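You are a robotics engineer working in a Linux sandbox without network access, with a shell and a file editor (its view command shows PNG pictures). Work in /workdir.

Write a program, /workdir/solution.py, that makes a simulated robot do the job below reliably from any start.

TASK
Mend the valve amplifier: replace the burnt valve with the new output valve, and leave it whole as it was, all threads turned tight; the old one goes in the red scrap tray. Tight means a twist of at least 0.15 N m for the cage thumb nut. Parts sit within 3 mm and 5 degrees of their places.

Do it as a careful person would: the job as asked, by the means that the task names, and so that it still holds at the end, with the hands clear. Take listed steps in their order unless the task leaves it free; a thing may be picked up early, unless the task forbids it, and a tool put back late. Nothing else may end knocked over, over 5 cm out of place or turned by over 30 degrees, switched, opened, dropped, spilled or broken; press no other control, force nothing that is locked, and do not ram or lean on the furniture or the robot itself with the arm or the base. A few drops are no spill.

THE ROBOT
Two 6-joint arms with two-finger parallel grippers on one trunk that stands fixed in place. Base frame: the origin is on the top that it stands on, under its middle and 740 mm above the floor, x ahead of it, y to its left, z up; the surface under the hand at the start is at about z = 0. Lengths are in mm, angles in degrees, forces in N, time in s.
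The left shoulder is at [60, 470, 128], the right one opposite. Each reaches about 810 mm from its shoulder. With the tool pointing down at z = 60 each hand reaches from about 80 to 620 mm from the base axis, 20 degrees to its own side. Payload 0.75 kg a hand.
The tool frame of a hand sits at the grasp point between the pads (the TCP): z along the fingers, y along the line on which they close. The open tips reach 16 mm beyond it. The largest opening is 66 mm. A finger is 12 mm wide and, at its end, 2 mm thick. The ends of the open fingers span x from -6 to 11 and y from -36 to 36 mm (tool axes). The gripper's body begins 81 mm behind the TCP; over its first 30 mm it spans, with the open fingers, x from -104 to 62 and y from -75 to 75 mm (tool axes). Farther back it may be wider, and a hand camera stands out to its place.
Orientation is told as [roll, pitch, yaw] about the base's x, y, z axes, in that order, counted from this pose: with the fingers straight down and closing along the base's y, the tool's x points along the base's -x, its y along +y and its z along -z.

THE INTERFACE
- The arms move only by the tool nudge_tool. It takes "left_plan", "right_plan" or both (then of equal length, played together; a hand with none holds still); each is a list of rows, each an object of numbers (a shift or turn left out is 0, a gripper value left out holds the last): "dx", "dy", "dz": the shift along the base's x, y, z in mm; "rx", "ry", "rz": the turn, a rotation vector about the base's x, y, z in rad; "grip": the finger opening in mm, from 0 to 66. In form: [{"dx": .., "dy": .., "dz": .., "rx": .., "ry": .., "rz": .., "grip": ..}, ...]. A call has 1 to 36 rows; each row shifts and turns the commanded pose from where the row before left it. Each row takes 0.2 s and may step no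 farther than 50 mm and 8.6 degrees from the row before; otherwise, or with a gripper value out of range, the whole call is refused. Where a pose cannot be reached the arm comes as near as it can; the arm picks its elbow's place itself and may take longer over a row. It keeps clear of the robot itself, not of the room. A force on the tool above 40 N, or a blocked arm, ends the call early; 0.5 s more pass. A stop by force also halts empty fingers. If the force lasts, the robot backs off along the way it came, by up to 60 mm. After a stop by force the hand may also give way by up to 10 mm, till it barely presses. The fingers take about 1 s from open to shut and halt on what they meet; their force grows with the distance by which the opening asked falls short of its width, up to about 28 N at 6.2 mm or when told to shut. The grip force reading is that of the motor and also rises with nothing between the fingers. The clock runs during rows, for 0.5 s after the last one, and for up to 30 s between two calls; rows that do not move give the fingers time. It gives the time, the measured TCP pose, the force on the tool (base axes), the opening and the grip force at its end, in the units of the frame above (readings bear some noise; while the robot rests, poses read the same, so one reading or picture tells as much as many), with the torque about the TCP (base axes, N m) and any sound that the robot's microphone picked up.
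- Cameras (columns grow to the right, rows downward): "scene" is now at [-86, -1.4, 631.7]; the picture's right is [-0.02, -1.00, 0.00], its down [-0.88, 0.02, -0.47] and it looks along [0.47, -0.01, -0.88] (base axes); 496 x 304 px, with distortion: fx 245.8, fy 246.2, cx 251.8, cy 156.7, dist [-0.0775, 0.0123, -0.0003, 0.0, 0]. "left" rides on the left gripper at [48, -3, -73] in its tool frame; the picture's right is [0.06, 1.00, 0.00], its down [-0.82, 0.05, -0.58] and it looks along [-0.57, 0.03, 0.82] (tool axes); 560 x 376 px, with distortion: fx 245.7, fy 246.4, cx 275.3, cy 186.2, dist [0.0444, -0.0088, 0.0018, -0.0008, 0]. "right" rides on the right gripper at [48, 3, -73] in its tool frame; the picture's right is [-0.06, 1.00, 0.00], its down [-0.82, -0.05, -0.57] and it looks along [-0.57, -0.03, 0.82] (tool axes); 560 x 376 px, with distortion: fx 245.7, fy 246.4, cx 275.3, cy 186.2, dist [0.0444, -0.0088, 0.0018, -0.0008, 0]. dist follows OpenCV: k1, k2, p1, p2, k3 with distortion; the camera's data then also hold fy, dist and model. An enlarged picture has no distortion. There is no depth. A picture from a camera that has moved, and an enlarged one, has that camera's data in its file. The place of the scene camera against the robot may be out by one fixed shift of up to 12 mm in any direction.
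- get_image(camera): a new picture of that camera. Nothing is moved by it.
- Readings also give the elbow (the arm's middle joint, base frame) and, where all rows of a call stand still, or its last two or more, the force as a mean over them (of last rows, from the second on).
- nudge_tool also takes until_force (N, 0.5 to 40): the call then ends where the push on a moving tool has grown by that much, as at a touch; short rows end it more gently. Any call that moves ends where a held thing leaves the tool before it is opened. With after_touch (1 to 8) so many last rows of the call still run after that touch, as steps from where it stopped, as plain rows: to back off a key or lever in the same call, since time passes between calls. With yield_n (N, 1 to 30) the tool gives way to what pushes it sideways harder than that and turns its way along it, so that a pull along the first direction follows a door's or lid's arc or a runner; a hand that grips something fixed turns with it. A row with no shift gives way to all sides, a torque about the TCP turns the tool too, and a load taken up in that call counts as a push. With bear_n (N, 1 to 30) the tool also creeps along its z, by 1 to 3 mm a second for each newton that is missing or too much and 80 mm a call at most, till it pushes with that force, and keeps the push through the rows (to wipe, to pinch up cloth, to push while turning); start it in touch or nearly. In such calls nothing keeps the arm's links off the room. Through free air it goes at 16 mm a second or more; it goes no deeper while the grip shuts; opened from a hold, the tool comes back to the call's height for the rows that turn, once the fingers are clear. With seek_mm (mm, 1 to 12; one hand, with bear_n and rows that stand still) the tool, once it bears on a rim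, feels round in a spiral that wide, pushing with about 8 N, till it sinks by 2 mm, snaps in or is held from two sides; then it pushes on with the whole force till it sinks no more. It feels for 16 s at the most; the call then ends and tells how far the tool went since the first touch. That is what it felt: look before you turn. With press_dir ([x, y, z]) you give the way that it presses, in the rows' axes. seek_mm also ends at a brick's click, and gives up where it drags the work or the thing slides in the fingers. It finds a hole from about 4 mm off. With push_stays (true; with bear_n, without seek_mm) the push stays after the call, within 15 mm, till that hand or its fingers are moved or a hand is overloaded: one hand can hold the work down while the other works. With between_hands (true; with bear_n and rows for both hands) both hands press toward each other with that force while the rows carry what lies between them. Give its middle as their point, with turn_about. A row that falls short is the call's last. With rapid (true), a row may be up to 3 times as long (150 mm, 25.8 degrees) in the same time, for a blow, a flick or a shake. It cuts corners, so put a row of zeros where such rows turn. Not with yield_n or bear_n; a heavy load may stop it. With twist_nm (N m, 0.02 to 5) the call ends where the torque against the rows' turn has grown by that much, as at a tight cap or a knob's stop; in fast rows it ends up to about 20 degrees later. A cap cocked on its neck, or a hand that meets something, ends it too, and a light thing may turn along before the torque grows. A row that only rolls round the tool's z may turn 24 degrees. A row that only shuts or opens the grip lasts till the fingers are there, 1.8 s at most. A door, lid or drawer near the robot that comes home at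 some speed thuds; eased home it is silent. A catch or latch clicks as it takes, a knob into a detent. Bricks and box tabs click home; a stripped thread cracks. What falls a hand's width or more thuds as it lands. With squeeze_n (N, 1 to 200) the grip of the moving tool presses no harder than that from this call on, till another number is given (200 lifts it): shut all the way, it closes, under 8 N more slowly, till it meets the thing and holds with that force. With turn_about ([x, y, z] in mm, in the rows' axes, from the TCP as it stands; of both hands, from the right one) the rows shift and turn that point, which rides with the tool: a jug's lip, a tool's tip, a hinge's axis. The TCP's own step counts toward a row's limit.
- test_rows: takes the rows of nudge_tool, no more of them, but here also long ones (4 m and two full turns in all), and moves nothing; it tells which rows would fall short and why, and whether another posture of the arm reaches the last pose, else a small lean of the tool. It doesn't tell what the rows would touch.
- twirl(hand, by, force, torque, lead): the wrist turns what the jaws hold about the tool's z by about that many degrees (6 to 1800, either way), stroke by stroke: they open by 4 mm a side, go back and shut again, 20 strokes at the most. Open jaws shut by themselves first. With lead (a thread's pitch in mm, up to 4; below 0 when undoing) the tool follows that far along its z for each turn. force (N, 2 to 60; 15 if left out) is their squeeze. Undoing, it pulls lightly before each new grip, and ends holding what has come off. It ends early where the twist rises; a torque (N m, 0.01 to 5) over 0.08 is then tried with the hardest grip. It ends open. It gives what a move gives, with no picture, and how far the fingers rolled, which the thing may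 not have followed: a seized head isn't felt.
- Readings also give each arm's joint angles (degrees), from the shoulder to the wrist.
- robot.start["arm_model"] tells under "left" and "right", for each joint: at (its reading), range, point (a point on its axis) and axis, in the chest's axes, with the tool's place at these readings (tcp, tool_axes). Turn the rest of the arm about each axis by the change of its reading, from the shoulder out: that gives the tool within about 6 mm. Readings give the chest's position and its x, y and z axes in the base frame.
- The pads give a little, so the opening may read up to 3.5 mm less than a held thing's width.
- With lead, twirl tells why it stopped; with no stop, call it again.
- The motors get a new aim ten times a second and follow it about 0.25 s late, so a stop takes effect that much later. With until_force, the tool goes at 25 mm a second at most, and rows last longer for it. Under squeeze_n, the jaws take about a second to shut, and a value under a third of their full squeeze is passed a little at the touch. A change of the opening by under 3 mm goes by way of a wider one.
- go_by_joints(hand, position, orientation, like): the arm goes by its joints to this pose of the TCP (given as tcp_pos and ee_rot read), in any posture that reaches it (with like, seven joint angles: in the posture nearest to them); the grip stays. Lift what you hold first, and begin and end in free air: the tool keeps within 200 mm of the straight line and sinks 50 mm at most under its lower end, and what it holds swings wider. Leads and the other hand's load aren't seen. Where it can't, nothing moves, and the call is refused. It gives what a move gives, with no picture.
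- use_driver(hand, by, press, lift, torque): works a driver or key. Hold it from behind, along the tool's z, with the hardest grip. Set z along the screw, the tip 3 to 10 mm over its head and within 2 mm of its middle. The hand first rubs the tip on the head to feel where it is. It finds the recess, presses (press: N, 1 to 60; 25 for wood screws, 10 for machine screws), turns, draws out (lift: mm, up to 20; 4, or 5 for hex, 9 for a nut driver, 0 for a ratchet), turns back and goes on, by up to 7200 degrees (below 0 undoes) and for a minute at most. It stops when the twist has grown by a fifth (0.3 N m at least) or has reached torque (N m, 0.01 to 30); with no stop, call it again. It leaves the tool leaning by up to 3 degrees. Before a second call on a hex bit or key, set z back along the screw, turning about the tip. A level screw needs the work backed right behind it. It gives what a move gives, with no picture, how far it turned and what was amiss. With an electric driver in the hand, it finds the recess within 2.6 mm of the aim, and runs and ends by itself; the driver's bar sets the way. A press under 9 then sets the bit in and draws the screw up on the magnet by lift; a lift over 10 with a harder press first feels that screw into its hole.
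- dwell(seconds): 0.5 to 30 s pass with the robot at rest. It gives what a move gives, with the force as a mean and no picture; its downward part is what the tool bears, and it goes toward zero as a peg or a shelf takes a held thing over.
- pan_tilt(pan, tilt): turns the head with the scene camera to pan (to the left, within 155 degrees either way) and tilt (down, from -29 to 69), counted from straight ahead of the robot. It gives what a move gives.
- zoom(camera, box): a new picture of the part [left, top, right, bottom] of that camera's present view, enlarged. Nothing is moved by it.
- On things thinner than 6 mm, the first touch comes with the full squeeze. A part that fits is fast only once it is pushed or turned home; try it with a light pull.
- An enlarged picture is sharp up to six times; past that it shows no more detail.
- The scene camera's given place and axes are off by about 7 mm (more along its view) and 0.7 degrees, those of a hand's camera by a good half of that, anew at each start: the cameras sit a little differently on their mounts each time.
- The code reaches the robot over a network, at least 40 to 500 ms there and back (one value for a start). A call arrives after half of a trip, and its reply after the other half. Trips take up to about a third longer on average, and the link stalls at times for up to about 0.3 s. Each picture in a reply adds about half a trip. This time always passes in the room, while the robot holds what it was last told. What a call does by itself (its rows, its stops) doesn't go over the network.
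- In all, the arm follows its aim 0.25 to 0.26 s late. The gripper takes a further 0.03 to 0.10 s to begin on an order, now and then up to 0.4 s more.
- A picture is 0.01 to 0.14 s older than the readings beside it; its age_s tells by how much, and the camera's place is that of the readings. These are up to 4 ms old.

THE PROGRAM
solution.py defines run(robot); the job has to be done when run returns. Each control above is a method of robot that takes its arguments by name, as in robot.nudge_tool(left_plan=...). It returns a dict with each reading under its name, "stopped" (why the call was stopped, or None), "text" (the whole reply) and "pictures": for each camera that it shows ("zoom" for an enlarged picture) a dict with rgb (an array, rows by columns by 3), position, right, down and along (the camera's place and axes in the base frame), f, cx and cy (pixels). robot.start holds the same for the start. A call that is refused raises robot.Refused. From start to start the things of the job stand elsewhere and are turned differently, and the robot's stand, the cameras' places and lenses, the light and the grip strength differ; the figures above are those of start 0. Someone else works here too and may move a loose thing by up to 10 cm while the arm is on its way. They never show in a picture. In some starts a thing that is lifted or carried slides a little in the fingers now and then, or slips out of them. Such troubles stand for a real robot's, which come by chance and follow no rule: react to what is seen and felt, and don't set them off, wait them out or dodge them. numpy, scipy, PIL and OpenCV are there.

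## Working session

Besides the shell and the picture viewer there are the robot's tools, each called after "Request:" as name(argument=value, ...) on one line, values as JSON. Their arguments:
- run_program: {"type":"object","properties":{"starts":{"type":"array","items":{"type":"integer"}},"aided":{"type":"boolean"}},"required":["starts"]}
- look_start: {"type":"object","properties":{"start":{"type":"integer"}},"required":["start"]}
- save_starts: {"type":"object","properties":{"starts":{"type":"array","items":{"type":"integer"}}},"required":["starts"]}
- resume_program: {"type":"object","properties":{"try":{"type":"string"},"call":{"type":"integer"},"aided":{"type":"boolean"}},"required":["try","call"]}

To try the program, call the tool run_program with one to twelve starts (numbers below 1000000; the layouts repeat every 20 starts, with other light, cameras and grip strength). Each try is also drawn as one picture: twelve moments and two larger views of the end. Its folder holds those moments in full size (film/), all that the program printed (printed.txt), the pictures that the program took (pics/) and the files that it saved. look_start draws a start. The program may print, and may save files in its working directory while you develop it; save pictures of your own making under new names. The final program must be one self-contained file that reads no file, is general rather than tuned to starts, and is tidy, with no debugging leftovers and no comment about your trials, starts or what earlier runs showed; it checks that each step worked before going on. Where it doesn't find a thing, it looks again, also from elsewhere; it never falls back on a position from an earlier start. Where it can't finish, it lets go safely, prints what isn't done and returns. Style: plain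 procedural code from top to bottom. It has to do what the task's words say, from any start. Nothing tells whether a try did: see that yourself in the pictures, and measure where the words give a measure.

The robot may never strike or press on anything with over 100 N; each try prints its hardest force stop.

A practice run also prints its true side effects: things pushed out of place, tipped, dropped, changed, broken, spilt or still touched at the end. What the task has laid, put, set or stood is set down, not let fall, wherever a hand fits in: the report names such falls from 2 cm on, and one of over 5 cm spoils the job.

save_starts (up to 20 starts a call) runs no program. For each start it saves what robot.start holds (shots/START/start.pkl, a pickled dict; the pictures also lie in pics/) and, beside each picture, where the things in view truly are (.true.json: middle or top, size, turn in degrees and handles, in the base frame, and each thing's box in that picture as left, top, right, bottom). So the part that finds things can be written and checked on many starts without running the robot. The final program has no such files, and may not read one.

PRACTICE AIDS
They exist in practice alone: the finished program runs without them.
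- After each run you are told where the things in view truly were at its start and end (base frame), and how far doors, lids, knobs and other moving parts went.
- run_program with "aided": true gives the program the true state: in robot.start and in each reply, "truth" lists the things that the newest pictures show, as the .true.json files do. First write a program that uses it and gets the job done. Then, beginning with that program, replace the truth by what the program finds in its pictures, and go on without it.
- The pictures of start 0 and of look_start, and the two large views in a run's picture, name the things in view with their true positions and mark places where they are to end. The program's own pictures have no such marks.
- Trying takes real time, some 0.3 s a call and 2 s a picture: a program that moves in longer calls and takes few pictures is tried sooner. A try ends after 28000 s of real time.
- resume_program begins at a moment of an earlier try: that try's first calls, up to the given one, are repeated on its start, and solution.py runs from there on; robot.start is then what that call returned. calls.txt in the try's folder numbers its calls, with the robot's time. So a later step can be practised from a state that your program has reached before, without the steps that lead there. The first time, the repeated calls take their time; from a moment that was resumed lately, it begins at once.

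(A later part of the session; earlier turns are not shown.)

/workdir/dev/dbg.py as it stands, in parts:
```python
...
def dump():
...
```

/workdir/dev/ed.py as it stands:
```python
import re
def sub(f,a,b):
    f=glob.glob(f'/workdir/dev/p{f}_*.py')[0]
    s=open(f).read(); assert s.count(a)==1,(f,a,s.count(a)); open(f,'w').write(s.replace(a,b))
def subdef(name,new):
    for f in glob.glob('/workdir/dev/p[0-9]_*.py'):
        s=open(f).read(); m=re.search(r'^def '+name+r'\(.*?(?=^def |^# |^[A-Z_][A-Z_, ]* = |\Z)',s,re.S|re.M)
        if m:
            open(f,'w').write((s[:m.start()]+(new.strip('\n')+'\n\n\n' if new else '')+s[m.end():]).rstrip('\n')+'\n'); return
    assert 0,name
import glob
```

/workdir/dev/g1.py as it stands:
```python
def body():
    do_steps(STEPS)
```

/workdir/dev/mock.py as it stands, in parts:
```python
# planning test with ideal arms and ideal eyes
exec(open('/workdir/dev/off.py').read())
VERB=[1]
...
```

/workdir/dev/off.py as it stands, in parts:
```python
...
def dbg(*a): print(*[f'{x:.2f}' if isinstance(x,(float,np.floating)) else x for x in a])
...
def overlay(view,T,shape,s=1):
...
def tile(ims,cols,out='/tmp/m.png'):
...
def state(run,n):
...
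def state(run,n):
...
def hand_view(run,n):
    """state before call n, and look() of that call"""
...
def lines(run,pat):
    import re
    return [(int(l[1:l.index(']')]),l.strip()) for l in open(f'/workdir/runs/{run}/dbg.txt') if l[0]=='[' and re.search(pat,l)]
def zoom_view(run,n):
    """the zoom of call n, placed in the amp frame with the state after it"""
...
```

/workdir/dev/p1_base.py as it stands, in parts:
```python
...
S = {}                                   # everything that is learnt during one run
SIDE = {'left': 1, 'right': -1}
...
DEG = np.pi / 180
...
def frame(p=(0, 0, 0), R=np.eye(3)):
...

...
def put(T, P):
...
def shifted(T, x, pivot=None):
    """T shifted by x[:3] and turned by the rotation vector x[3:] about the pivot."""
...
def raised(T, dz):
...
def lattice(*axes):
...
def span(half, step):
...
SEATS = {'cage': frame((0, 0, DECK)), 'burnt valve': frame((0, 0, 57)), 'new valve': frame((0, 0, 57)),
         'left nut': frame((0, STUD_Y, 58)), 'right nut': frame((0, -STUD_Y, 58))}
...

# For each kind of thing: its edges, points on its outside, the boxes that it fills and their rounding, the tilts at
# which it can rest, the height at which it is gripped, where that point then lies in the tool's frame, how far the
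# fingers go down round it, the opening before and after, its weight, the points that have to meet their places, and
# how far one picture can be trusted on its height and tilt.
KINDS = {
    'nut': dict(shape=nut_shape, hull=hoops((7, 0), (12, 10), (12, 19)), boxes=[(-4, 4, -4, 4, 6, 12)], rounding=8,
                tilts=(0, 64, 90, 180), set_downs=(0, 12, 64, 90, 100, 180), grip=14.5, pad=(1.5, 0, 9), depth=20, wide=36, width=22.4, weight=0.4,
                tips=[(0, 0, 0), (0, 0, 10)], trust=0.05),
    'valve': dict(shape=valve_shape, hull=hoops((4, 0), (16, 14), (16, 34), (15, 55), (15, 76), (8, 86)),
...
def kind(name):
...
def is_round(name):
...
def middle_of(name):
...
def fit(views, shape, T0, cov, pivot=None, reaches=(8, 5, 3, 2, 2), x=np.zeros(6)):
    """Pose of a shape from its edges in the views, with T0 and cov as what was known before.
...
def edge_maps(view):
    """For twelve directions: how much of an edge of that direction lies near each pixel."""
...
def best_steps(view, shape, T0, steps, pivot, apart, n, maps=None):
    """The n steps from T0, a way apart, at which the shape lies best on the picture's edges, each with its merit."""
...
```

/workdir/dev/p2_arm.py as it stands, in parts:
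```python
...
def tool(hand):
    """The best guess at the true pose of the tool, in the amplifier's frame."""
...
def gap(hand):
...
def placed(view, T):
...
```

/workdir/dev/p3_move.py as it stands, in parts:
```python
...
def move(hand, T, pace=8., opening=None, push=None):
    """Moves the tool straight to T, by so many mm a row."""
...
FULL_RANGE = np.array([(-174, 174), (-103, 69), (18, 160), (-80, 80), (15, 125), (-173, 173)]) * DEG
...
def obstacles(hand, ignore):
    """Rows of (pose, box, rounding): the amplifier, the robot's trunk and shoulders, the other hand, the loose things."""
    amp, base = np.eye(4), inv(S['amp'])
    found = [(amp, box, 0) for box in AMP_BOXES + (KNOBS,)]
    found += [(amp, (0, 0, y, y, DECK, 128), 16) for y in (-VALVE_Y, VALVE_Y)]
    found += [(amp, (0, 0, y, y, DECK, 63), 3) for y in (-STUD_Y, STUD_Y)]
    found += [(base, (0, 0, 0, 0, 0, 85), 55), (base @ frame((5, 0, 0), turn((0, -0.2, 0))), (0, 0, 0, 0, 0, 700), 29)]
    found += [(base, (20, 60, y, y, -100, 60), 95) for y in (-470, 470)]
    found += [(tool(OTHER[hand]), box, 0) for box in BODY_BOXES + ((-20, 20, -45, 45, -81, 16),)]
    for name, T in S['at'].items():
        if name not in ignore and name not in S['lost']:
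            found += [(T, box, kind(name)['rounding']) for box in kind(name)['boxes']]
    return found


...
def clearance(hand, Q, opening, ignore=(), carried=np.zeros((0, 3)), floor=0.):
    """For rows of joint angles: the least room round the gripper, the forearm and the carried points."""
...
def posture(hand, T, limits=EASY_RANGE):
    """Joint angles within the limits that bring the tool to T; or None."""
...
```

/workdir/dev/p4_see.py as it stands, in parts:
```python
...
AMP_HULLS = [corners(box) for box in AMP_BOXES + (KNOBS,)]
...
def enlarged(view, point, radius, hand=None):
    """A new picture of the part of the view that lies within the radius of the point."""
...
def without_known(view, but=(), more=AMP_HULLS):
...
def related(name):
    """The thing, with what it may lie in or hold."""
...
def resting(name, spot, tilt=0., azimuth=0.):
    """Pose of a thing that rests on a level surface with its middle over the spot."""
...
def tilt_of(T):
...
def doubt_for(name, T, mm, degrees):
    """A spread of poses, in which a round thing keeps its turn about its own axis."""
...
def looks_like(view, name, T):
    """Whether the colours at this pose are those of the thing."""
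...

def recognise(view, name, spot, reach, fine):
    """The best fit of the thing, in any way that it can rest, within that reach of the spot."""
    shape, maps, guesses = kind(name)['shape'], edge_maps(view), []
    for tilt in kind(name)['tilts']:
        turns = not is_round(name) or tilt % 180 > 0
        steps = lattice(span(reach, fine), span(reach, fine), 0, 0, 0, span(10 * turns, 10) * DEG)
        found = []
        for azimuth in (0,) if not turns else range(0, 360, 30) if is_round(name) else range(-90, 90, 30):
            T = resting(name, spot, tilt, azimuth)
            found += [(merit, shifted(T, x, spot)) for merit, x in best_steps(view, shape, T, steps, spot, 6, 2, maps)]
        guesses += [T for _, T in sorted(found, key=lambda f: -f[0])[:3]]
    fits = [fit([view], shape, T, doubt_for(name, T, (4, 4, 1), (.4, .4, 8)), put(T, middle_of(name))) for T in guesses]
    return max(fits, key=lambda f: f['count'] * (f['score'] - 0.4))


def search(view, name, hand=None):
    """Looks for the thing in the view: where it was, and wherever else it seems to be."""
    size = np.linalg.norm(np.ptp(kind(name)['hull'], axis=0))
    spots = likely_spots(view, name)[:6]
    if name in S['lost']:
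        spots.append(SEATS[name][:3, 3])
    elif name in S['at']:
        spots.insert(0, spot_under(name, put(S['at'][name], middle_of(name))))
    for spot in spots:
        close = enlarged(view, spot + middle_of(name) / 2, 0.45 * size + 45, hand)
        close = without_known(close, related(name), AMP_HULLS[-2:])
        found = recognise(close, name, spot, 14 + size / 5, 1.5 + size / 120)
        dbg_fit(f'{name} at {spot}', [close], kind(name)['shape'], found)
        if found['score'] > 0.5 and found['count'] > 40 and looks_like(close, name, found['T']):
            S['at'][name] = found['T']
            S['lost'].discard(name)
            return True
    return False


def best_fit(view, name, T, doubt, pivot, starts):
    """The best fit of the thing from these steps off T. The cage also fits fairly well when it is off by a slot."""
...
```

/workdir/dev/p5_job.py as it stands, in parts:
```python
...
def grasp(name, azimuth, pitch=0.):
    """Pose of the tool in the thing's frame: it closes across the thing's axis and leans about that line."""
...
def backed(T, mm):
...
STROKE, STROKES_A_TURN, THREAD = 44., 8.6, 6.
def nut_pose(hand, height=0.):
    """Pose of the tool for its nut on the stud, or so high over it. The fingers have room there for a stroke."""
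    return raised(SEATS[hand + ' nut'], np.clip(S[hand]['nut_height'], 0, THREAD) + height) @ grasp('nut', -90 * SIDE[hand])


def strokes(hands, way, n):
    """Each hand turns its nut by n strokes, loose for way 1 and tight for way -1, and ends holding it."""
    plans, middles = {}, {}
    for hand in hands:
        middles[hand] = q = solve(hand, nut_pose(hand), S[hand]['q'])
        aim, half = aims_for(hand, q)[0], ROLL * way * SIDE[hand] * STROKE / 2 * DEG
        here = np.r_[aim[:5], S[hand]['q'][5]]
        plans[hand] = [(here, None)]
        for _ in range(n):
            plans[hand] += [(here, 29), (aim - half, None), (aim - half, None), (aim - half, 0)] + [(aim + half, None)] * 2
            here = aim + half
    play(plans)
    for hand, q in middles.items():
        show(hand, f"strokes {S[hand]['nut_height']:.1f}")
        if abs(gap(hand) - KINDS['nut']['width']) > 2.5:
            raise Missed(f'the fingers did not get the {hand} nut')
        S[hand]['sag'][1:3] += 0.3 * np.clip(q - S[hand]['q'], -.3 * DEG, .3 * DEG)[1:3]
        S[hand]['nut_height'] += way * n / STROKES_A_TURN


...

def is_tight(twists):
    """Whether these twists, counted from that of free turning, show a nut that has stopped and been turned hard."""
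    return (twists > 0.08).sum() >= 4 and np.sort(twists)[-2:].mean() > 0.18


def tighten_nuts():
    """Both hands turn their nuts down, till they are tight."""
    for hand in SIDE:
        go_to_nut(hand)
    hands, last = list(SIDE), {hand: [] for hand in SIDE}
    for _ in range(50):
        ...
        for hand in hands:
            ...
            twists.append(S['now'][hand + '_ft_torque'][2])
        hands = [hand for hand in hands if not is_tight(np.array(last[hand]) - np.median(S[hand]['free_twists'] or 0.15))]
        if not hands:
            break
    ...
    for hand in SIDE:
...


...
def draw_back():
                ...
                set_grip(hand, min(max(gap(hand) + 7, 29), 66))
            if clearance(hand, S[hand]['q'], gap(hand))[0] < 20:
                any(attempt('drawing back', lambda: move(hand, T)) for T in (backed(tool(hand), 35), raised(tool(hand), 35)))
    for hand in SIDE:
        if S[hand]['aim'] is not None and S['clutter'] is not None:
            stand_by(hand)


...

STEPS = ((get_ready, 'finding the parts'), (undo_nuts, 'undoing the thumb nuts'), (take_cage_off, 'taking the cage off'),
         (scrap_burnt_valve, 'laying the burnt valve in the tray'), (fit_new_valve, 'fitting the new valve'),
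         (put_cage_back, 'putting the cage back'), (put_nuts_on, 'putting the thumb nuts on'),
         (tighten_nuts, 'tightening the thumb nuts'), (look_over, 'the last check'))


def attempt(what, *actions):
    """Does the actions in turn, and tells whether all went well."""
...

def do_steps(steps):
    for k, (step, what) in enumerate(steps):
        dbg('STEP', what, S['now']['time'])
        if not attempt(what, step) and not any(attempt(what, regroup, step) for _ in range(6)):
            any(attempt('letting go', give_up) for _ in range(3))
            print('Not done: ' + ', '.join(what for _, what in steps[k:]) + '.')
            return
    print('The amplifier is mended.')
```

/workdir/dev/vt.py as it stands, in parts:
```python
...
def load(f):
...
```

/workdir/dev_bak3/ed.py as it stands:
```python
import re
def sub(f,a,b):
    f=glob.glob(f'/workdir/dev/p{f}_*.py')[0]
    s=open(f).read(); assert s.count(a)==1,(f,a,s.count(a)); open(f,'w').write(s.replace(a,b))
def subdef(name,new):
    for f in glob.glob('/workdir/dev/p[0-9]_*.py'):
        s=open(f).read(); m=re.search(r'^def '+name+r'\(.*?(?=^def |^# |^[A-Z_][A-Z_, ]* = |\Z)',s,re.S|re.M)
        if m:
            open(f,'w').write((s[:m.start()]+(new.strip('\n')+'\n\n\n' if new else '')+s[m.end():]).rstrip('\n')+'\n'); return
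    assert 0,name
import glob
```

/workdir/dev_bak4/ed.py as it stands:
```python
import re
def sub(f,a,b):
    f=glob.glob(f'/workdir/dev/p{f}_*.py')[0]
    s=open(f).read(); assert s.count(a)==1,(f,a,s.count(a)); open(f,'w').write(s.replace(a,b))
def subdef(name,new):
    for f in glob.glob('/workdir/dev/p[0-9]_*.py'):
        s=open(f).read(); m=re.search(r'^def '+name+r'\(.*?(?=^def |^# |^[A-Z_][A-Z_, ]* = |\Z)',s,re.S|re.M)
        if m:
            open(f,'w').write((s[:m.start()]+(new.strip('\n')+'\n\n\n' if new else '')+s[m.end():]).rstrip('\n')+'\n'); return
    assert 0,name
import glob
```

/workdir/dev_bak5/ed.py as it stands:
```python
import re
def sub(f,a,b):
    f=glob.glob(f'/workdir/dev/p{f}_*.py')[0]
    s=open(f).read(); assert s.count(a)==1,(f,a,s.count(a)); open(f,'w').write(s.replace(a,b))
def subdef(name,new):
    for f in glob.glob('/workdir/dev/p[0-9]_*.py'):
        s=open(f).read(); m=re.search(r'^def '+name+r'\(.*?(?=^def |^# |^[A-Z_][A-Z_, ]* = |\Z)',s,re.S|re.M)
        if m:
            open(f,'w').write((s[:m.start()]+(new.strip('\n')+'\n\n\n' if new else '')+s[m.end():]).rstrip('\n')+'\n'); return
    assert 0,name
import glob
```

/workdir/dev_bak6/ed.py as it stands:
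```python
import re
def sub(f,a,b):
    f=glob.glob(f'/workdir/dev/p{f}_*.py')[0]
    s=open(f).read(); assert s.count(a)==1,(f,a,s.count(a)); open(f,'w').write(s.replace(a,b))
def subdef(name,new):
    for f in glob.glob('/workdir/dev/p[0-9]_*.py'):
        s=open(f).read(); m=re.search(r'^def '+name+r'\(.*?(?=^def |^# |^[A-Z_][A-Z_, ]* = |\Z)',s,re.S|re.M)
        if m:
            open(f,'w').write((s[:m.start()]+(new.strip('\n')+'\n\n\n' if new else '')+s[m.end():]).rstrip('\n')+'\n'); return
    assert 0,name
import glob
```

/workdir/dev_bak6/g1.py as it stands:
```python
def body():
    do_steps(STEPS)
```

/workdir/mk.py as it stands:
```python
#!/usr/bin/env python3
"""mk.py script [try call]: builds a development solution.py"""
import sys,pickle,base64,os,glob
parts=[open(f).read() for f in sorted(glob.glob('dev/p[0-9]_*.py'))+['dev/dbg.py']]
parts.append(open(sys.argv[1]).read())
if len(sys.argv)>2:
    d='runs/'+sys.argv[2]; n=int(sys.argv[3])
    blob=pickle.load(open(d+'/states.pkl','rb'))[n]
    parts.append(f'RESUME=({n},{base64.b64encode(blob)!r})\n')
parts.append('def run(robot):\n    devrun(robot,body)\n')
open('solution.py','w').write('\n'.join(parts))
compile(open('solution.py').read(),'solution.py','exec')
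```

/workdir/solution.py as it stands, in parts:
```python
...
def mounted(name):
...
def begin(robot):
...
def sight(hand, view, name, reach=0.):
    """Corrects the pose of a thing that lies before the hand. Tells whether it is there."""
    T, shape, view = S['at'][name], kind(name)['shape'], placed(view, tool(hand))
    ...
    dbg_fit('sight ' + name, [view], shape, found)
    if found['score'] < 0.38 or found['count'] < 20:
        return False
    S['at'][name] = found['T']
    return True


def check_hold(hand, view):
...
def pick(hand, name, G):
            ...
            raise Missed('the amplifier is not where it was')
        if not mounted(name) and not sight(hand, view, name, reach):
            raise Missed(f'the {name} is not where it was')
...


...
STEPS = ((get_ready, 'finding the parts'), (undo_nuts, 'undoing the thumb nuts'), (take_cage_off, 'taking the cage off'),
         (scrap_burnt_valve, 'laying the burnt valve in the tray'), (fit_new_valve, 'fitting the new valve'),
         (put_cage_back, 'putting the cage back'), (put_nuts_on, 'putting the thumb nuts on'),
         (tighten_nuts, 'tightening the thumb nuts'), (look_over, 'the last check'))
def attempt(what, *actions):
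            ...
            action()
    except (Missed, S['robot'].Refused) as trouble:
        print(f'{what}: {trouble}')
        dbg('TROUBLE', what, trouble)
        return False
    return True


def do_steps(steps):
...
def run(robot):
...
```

View /tmp/m.png

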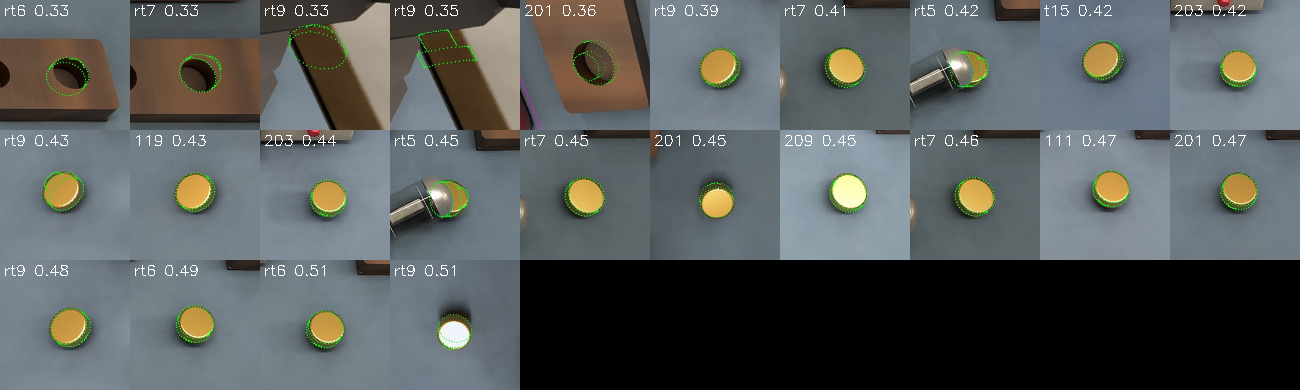

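```bash
cd /workdir; cat > /tmp/a.py <<'E'
exec(open('/workdir/dev/off.py').read())
import os,re
ims=[]
for d in sorted(glob.glob('runs/028*')+glob.glob('runs/031*')+glob.glob('runs/024*')):
    r=os.path.basename(d); seen=set()
    if not os.path.exists(d+'/dbg.txt'): continue
    for n,l in lines(r,r'^\[\d+\] (left nut|right nut) at '):
        name=l[l.index(']')+2:l.index(' at ')]; sc=float(re.search(r'score ([\d.]+)',l)[1])
        if not .38<sc<.5 or (name,round(sc*12)) in seen: continue
        seen.add((name,round(sc*12)))
        spot=np.array(re.search(r' at \[(.*?)\]',l)[1].split(),float)
        try: v=zoom_view(r,n)
        except Exception as e: continue
        v=without_known(v,related(name),AMP_HULLS[-2:])
        size=np.linalg.norm(np.ptp(kind(name)['hull'], axis=0))
        f=recognise(v,name,spot,14+size/5,1.5+size/120)
        p=put(f['T'],middle_of(name))*[1,1,0]
        out=[]
        for tilt in (0,180):
            best=max((fit([v],nut_shape,resting(name,p+o,tilt),doubt_for(name,resting(name,p,tilt),(4,4,1),(.4,.4,8)),p,rs) for o in lattice(span(1,1),span(1,1),0) for rs in ((3,2,2),)),key=lambda f:f['score'])
            out.append(f"{best['score']:.2f}/{best['count']} {put(best['T'],middle_of(name))-p}")
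        print(r,n,sc,f"{f['score']:.2f}/{f['count']} tilt {tilt_of(f['T']):.0f}",out)
E
python3 /tmp/a.py
```

```text
024_start5 420 0.42 0.42/80 tilt 0 ['0.43/80 [-0.91  0.28  9.46]', '0.22/129 [-0.6  -0.24  9.5 ]']
024_start6 153 0.49 0.58/77 tilt 0 ['0.58/77 [-0.    0.03  9.5 ]', '0.22/129 [-0.05 -0.13  9.5 ]']
024_start7 190 0.46 0.61/70 tilt 0 ['0.61/70 [ 0.05 -0.06  9.43]', '0.21/128 [-0.36 -0.51  9.53]']
024_start7 306 0.45 0.62/70 tilt 0 ['0.62/70 [ 0.05 -0.05  9.43]', '0.22/128 [-0.38 -0.51  9.53]']
028_start111 97 0.47 0.48/80 tilt 0 ['0.57/80 [0.19 0.36 9.5 ]', '0.26/129 [0.2  0.05 9.49]']
028_start119 86 0.43 0.42/71 tilt 0 ['0.56/71 [0.38 0.42 9.5 ]', '0.29/129 [0.02 0.69 9.53]']
031_start201 92 0.47 0.47/78 tilt 0 ['0.58/78 [1.28 0.68 9.53]', '0.26/129 [1.21 0.31 9.49]']
031_start201 309 0.45 0.44/88 tilt 64 ['0.36/80 [-0.31 -0.3   9.5 ]', '0.33/127 [-0.65  0.83  9.63]']
031_start203 287 0.44 0.44/76 tilt 0 ['0.60/76 [0.38 0.45 9.47]', '0.28/128 [0.43 0.44 9.49]']
031_start209 93 0.45 0.45/70 tilt 0 ['0.63/71 [1.31 0.82 9.52]', '0.22/131 [1.06 0.3  9.49]']
```

```bash
cd /workdir; cat > /tmp/e.py <<'E'
import glob
exec(open('/workdir/dev/ed.py').read())
subdef('recognise','''
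def recognise(view, name, spot, reach, fine):
    """The best fit of the thing, in any way that it can rest, within that reach of the spot."""
    def best_of(poses, reaches):
        return max((fit([view], shape, T, doubt_for(name, T, (4, 4, 1), (.4, .4, 8)), put(T, middle_of(name)), reaches)
                    for T in poses), key=lambda f: f['score'])

    shape, maps, fits = kind(name)['shape'], edge_maps(view), []
    for tilt in kind(name)['tilts']:
        turns = not is_round(name) or tilt % 180 > 0
        steps = lattice(span(reach, fine), span(reach, fine), 0, 0, 0, span(10 * turns, 10) * DEG)
        found = []
        for azimuth in (0,) if not turns else range(0, 360, 30) if is_round(name) else range(-90, 90, 30):
            T = resting(name, spot, tilt, azimuth)
            found += [(merit, shifted(T, x, spot)) for merit, x in best_steps(view, shape, T, steps, spot, 6, 2, maps)]
        best = best_of([T for _, T in sorted(found, key=lambda f: -f[0])[:3]], (8, 5, 3, 2, 2))
        if 0.3 < best['score'] < 0.55:
            best = best_of([frame(shift) @ best['T'] for shift in lattice(span(1, 1), span(1, 1), 0)], (3, 2, 2))
        fits.append(best)
    return max(fits, key=lambda f: f['count'] * (f['score'] - 0.4))
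''')
E
python3 /tmp/e.py; cat > /tmp/a.py <<'E'
exec(open('/workdir/dev/off.py').read())
import os,re
ims=[]
for d in sorted(glob.glob('runs/028*')+glob.glob('runs/031*')+glob.glob('runs/027*'))[int(sys.argv[1])::2]:
    r=os.path.basename(d); seen=set()
    for n,l in lines(r,r'^\[\d+\] (left nut|right nut|cage|tray|new valve|burnt valve) at '):
        name=l[l.index(']')+2:l.index(' at ')]; sc=float(re.search(r'score ([\d.]+)',l)[1])
        spot=np.array(re.search(r' at \[(.*?)\]',l)[1].split(),float)
        key=(name,round(sc*12),tuple((spot/30).round()))
        if not .28<sc<.56 or key in seen: continue
        seen.add(key)
        v=zoom_view(r,n)
        v=without_known(v,related(name),AMP_HULLS[-2:])
        size=np.linalg.norm(np.ptp(kind(name)['hull'], axis=0)); t=time.time()
        f=recognise(v,name,spot,14+size/5,1.5+size/120)
        ll=looks_like(v,name,f['T'])
        if f['score']>.38:
            print(r,n,name,sc,f"{f['score']:.2f}/{f['count']} tilt {tilt_of(f['T']):.0f}",ll,f'{time.time()-t:.1f}s')
            im=overlay(v,f['T'],kind(name)['shape']); h,w=im.shape[:2]; im=cv2.resize(im[20:-20,(w-h)//2+20:(w+h)//2-20],(150,150)); cv2.putText(im,f"{name[:7]} {f['score']:.2f} {int(ll)}",(3,15),0,.45,(255,255,255),1); ims.append((f['score'],im))
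pickle.dump(ims,open(f'/tmp/ims{sys.argv[1]}.pkl','wb'))
E
(python3 /tmp/a.py 0 > /tmp/o0 2>&1 &  python3 /tmp/a.py 1 > /tmp/o1 2>&1; wait); cat /tmp/o0 /tmp/o1 | head -50; rm -f /tmp/m.png; python3 - <<'E'
exec(open('/workdir/dev/off.py').read())
ims=sorted(sum((pickle.load(open(f'/tmp/ims{k}.pkl','rb')) for k in (0,1)),[]),key=lambda x:x[0])
tile([i for _,i in ims][:60],10)
E
```

```text
027_start15 85 left nut 0.42 0.59/75 tilt 0 True 1.2s
027_start15 86 left nut 0.55 0.56/75 tilt 0 True 1.1s
027_start15 284 right nut 0.53 0.53/102 tilt 0 True 1.2s
027_start2 88 new valve 0.55 0.56/218 tilt 0 True 0.8s
028_start111 97 right nut 0.47 0.57/80 tilt 0 True 1.1s
031_start209 92 left nut 0.53 0.59/81 tilt 0 True 1.1s
031_start209 93 right nut 0.45 0.62/71 tilt 0 True 1.1s
031_start209 155 left nut 0.55 0.58/81 tilt 0 True 1.1s
027_start9 82 left nut 0.43 0.54/77 tilt 0 True 1.2s
027_start9 83 left nut 0.48 0.56/77 tilt 0 True 1.1s
027_start9 114 left nut 0.44 0.56/77 tilt 0 True 1.1s
027_start9 266 left nut 0.51 0.51/86 tilt 64 False 1.1s
028_start105 112 new valve 0.55 0.55/219 tilt 0 True 0.7s
028_start119 86 left nut 0.43 0.54/71 tilt 0 True 0.9s
031_start201 92 right nut 0.47 0.58/78 tilt 0 True 1.0s
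031_start201 309 right nut 0.45 0.45/79 tilt 0 True 0.9s
031_start203 287 right nut 0.44 0.60/76 tilt 0 True 1.0s
031_start210 81 new valve 0.54 0.55/225 tilt 0 True 0.7s
031_start210 109 new valve 0.55 0.56/225 tilt 0 True 0.7s
031_start210 144 tray 0.55 0.55/160 tilt 0 True 0.5s
031_start210 401 tray 0.54 0.59/160 tilt 0 True 0.6s
```

View /tmp/m.png

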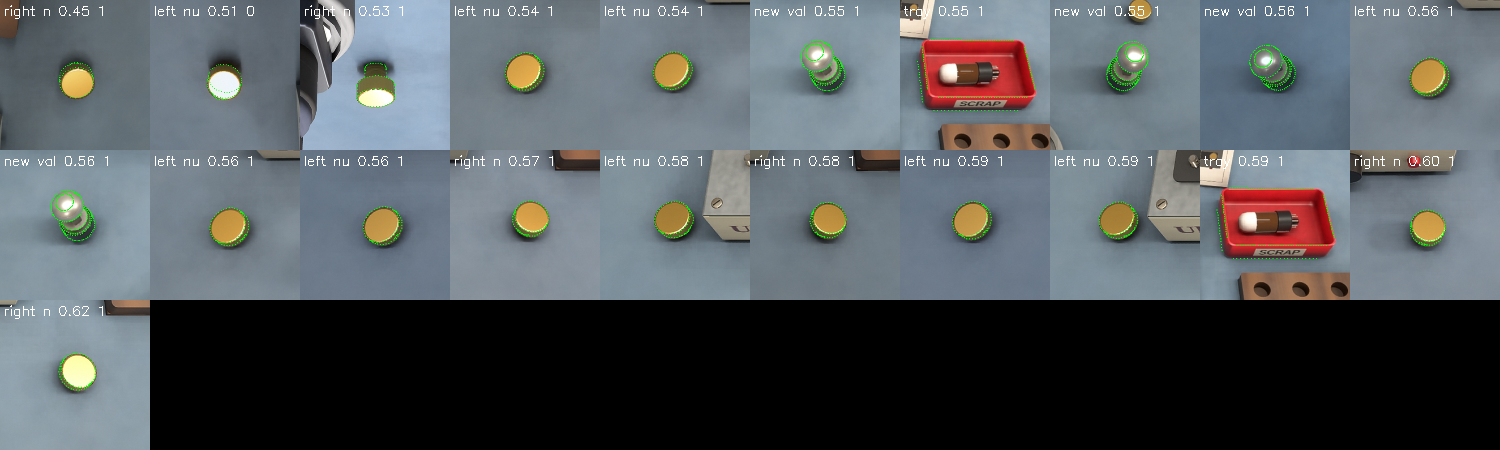

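```bash
cd /workdir; cat > /tmp/e.py <<'E'
import glob
exec(open('/workdir/dev/ed.py').read())
sub(4,"""    for spot in spots:
        close = enlarged(view, spot + middle_of(name) / 2""","""    best = dict(score=0.43, T=None)
    for spot in spots:
        close = enlarged(view, spot + middle_of(name) / 2""")
sub(4,"""        if found['score'] > 0.5 and found['count'] > 40 and looks_like(close, name, found['T']):
            S['at'][name] = found['T']
            S['lost'].discard(name)
            return True
    return False
""","""        if found['score'] > best['score'] and found['count'] > 40 and looks_like(close, name, found['T']):
            best = found
        if best['score'] > 0.5:
            break
    if best['T'] is not None:
        S['at'][name] = best['T']
        S['lost'].discard(name)
    return best['T'] is not None
""")
E
python3 /tmp/e.py; cat > /tmp/a.py <<'E'
exec(open('/workdir/dev/off.py').read())
import os,re
ims=[]
for d in sorted(glob.glob('runs/028*')+glob.glob('runs/031*')):
    r=os.path.basename(d); out=[]
    for name in ('burnt valve','cage'):
      for k,_ in lines(r,'take '+name)[:1]:
        for n,l in [x for x in lines(r,'bearing') if x[0]>k][:2]:
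            h,v=hand_view(r,n); state(r,n); v=placed(v,tool(h)); T=SEATS[name]
            f=best_fit(v,name,T,doubt_for(name,T,(8,8,3),(1,1,6)),put(T,middle_of(name)),[np.zeros(6)])
            out.append(f"{f['score']:.2f}/{f['count']}")
            if name!='cage':
                g=fit([v],valve_shape,T,doubt_for(name,T,(8,8,3),(1,1,6)),put(T,middle_of(name)),(6,4,3,2,2)); out.append(f"({g['score']:.2f})")
                ims.append(cv2.resize(overlay(v,f['T'],burnt_shape),(373,250)))
    print(r,*out)
tile(ims[:48:6]+ims[1:48:12],4)
E
rm -f /tmp/m.png; python3 /tmp/a.py
```

```text
028_start100 0.88/150 (0.67) 0.85/149 (0.59) 0.86/174 0.82/173
028_start101
028_start104 0.73/162 (0.40) 0.69/166 (0.35) 0.83/175 0.77/175
028_start105 0.87/152 (0.65) 0.82/151 (0.57) 0.86/173 0.83/173
028_start106 0.85/156 (0.52) 0.82/158 (0.52) 0.87/174 0.83/175
028_start110 0.90/148 (0.69) 0.85/148 (0.63) 0.86/175 0.82/175
028_start111 0.87/152 (0.65) 0.81/154 (0.57) 0.87/168 0.83/161
028_start112 0.81/158 (0.51) 0.81/158 (0.52) 0.83/175 0.85/175
028_start114 0.91/148 (0.69) 0.84/149 (0.61) 0.83/171 0.83/173
028_start116 0.98/46 (0.66) 0.97/46 (0.65) 0.83/175 0.85/175
028_start117 0.83/158 (0.53) 0.84/158 (0.53) 0.86/175 0.86/177
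028_start119 0.89/158 (0.59) 0.88/158 (0.59) 0.75/175 0.75/175
031_start200 0.87/149 (0.66) 0.81/150 (0.57) 0.81/171 0.85/173
031_start201 0.89/152 (0.66) 0.81/156 (0.56) 0.85/173 0.80/173
031_start202 0.95/46 (0.65) 0.97/46 (0.65) 0.83/177 0.84/175
031_start203 0.90/146 (0.72) 0.85/146 (0.62) 0.79/174 0.81/174
031_start206 0.91/145 (0.62) 0.84/146 (0.61) 0.82/169 0.85/169
031_start207 0.81/160 (0.50) 0.82/160 (0.47) 0.82/173 0.78/173
031_start209 0.87/160 (0.52) 0.89/160 (0.50) 0.85/169 0.80/169
031_start210 0.88/149 (0.65) 0.85/149 (0.60) 0.86/182 0.77/178
031_start212 0.90/146 (0.72) 0.85/146 (0.64) 0.79/175 0.78/175
031_start213 0.91/67 (0.65) 0.97/46 (0.66) 0.84/177 0.85/175
031_start218 0.96/67 (0.68) 0.99/46 (0.66) 0.84/173 0.78/172
031_start219 0.82/161 (0.51) 0.84/160 (0.49) 0.79/174 0.76/174
```

View /tmp/m.png

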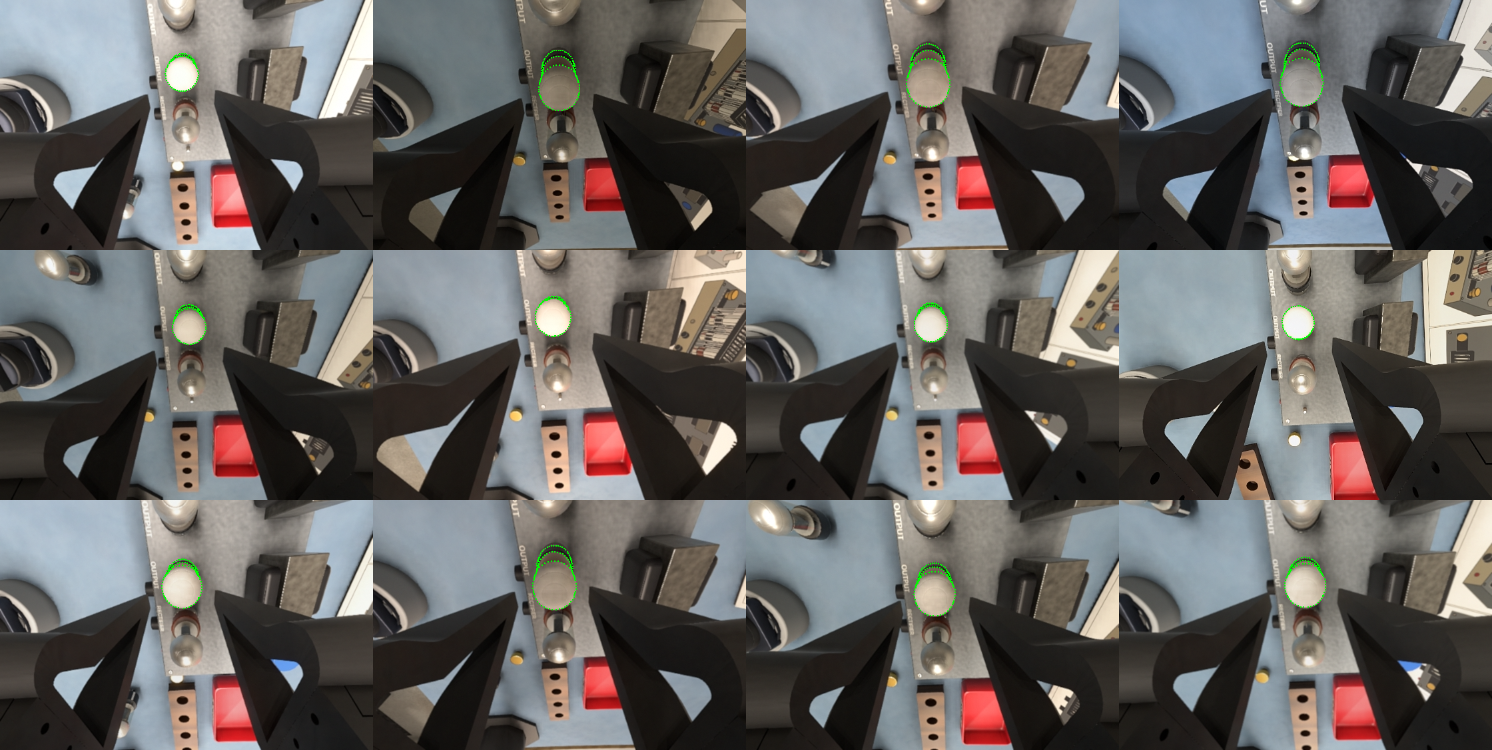

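```bash
cd /workdir; cat > /tmp/e.py <<'E'
import glob
exec(open('/workdir/dev/ed.py').read())
sub(5,"        if not mounted(name) and not sight(hand, view, name, reach):","        if not sight(hand, view, name, reach):")
sub(4,"""    if found['score'] < 0.38 or found['count'] < 20:
        return False
    S['at'][name] = found['T']
    return True
""","""    if found['score'] < 0.38 or found['count'] < 20:
        return False
    if not mounted(name):
        S['at'][name] = found['T']
    return True
""")
sub(4,'''"""Corrects the pose of a thing that lies before the hand. Tells whether it is there."""''','''"""Tells whether the thing is before the hand, and corrects its pose if it lies loose."""''')
sub(5,"except (Missed, S['robot'].Refused) as trouble:","except Exception as trouble:")
sub(5,"        dbg('TROUBLE', what, trouble)\n","        dbg('TROUBLE', what, trouble, '' if isinstance(trouble, Missed) else __import__('traceback').format_exc())\n")
E
python3 /tmp/e.py; cat > final.py <<'E'
#!/usr/bin/env python3
"""Builds the final solution.py from the parts, without the development calls."""
import glob, re, sys, ast
src = '\n\n'.join(open(f).read().rstrip('\n') + '\n' for f in sorted(glob.glob('dev/p[0-9]_*.py')))
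src = '\n'.join(l for l in src.split('\n') if not re.match(r'\s*(dbg|dbg_fit|dbg_map|show)\(', l))
src = open('dev/head.txt').read() + src + '\n\ndef run(robot):\n    begin(robot)\n    do_steps(STEPS)\n'
out = sys.argv[1] if len(sys.argv) > 1 else 'solution.py'
open(out, 'w').write(src)
tree = ast.parse(src)
for n, l in enumerate(src.split('\n'), 1):
    if len(l) > 120 or l != l.rstrip(): print('long', n, len(l), l[:70])
import builtins
loads = [x.id for x in ast.walk(tree) if isinstance(x, ast.Name) and isinstance(x.ctx, ast.Load)]
top = [x.name for x in tree.body if isinstance(x, (ast.FunctionDef, ast.ClassDef))]
top += [t.id for x in tree.body if isinstance(x, ast.Assign) for t in ast.walk(x) if isinstance(t, ast.Name) and isinstance(t.ctx, ast.Store)]
top += [(a.asname or a.name) for x in tree.body if isinstance(x, (ast.Import, ast.ImportFrom)) for a in x.names]
print('unused', [n for n in top if n not in loads])
for f in tree.body:
    if isinstance(f, ast.FunctionDef):
        st = {x.id for x in ast.walk(f) if isinstance(x, ast.Name) and isinstance(x.ctx, ast.Store)} | {a.arg for a in ast.walk(f) if isinstance(a, ast.arg)}
        st |= {x.name for x in ast.walk(f) if isinstance(x, (ast.FunctionDef, ast.ExceptHandler)) and x is not f}
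        ld = {x.id for x in ast.walk(f) if isinstance(x, ast.Name) and isinstance(x.ctx, ast.Load)}
        if st - ld - {'_'}: print(f.name, 'unused', st - ld - {'_'})
        if ld - st - set(top) - set(dir(builtins)): print(f.name, 'UNDEFINED', ld - st - set(top) - set(dir(builtins)))
print(len(src.split('\n')), 'lines')
E
chmod +x final.py; cat > dev/head.txt <<'E'
"""Mends the valve amplifier: takes off the thumb nuts and the cage, lays the burnt valve in the scrap tray, presses
the new one into its socket, and puts the cage and the nuts back, tight.

Things are found by fitting their edges to the pictures. The arms are soft and their readings are off, so each hand
takes its bearings from the amplifier with its own camera before it does anything exact. Poses are 4 x 4 matrices in
the amplifier's frame, lengths are in mm. The steps of the job are listed at the end of the file.
"""
E
./final.py /tmp/final.py
```

```text
long 300 147                 tilts=(0, 64, 90, 180), set_downs=(0, 12, 64, 90, 100,
long 716 122     """Rows of (pose, box, rounding): the amplifier, the robot's trunk
long 1391 124     return raised(SEATS[hand + ' nut'], np.clip(S[hand]['nut_height'],
long 1403 123             plans[hand] += [(here, 29), (aim - half, None), (aim - hal
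long 1508 122         hands = [hand for hand in hands if not is_tight(np.array(last[
long 1751 125                 any(attempt('drawing back', lambda: move(hand, T)) for
long 1785 121 STEPS = ((get_ready, 'finding the parts'), (undo_nuts, 'undoing the th
unused ['at_height', 'run']
calibrate_camera unused {'eye'}
take_cage_off unused {'G'}
1814 lines
```

```bash
cd /workdir; cat > /tmp/e.py <<'E'
import glob
exec(open('/workdir/dev/ed.py').read())
subdef('at_height',''); subdef('rays','')
sub(1,"""                tilts=(0, 64, 90, 180), set_downs=(0, 12, 64, 90, 100, 180), grip=14.5, pad=(1.5, 0, 9), depth=20, wide=36, width=22.4, weight=0.4,
                tips=[(0, 0, 0), (0, 0, 10)], trust=0.05),""","""                tilts=(0, 64, 90, 180), set_downs=(0, 12, 64, 90, 100, 180), grip=14.5, pad=(1.5, 0, 9), depth=20,
                wide=36, width=22.4, weight=0.4, tips=[(0, 0, 0), (0, 0, 10)], trust=0.05),""")
sub(1,"""# For each kind of thing: its edges, points on its outside, the boxes that it fills and their rounding, the tilts at
# which it can rest, the height at which it is gripped, where that point then lies in the tool's frame, how far the
# fingers go down round it, the opening before and after, its weight, the points that have to meet their places, and
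# how far one picture can be trusted on its height and tilt.
""","""# For each kind of thing: its edges, points on its outside, the boxes that it fills and their rounding, the tilts at
# which it can rest and at which it may be set down, the height at which it is gripped, where that point then lies in
# the tool's frame, how far the fingers go down round it, the opening before and after, its weight, the points that
# have to meet their places, and how far one picture can be trusted on its height and tilt.
""")
sub(3,"""Rows of (pose, box, rounding): the amplifier, the robot's trunk and shoulders, the other hand, the loose things.""","""Rows of (pose, box, rounding): the amplifier, the robot's trunk and shoulders, the other hand, loose things.""")
sub(5,"""    return raised(SEATS[hand + ' nut'], np.clip(S[hand]['nut_height'], 0, THREAD) + height) @ grasp('nut', -90 * SIDE[hand])
""","""    nut = raised(SEATS[hand + ' nut'], np.clip(S[hand]['nut_height'], 0, THREAD) + height)
    return nut @ grasp('nut', -90 * SIDE[hand])
""")
sub(5,"""            plans[hand] += [(here, 29), (aim - half, None), (aim - half, None), (aim - half, 0)] + [(aim + half, None)] * 2
""","""            plans[hand] += [(here, 29)] + [(aim - half, None)] * 2 + [(aim - half, 0)] + [(aim + half, None)] * 2
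""")
sub(5,'''def is_tight(twists):
    """Whether these twists, counted from that of free turning, show a nut that has stopped and been turned hard."""
''','''def is_tight(hand, twists):
    """Whether these twists, counted from that of free turning, show a nut that has stopped and been turned hard."""
    twists = np.array(twists) - np.median(S[hand]['free_twists'] or 0.15)
''')
sub(5,"if not is_tight(np.array(last[hand]) - np.median(S[hand]['free_twists'] or 0.15))]","if not is_tight(hand, last[hand])]")
sub(5,"""            if clearance(hand, S[hand]['q'], gap(hand))[0] < 20:
                any(attempt('drawing back', lambda: move(hand, T)) for T in (backed(tool(hand), 35), raised(tool(hand), 35)))
""","""            if clearance(hand, S[hand]['q'], gap(hand))[0] < 20:
                for T in (backed(tool(hand), 35), raised(tool(hand), 35), backed(tool(hand), 20)):
                    if posture(hand, T, FULL_RANGE) is not None:
                        move(hand, T)
                        break
""")
sub(5,"""STEPS = ((get_ready, 'finding the parts'), (undo_nuts, 'undoing the thumb nuts'), (take_cage_off, 'taking the cage off'),
         (scrap_burnt_valve, 'laying the burnt valve in the tray'), (fit_new_valve, 'fitting the new valve'),
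         (put_cage_back, 'putting the cage back'), (put_nuts_on, 'putting the thumb nuts on'),
         (tighten_nuts, 'tightening the thumb nuts'), (look_over, 'the last check'))
""","""STEPS = ((get_ready, 'finding the parts'),
         (undo_nuts, 'undoing the thumb nuts'),
         (take_cage_off, 'taking the cage off'),
         (scrap_burnt_valve, 'laying the burnt valve in the tray'),
         (fit_new_valve, 'fitting the new valve'),
         (put_cage_back, 'putting the cage back'),
         (put_nuts_on, 'putting the thumb nuts on'),
         (tighten_nuts, 'tightening the thumb nuts'),
         (look_over, 'the last check'))
""")
subdef('do_steps','''
def do_steps(steps):
    """Does each step, after a mishap up to six times more. If one cannot be done, lets go and tells what is left."""
    for k, (step, what) in enumerate(steps):
        dbg('STEP', what, S['now']['time'])
        if not attempt(what, step) and not any(attempt(what, regroup, step) for _ in range(6)):
            for _ in range(3):
                if attempt('letting go', give_up):
                    break
            print('Not done: ' + ', '.join(what for _, what in steps[k:]) + '.')
            return
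    print('The amplifier is mended.')
''')
E
python3 /tmp/e.py; ./final.py /tmp/final.py; ./mk.py dev/g1.py; cp -r dev dev_bak7
```

```text
unused ['run']
calibrate_camera unused {'eye'}
take_cage_off unused {'G'}
1816 lines
```

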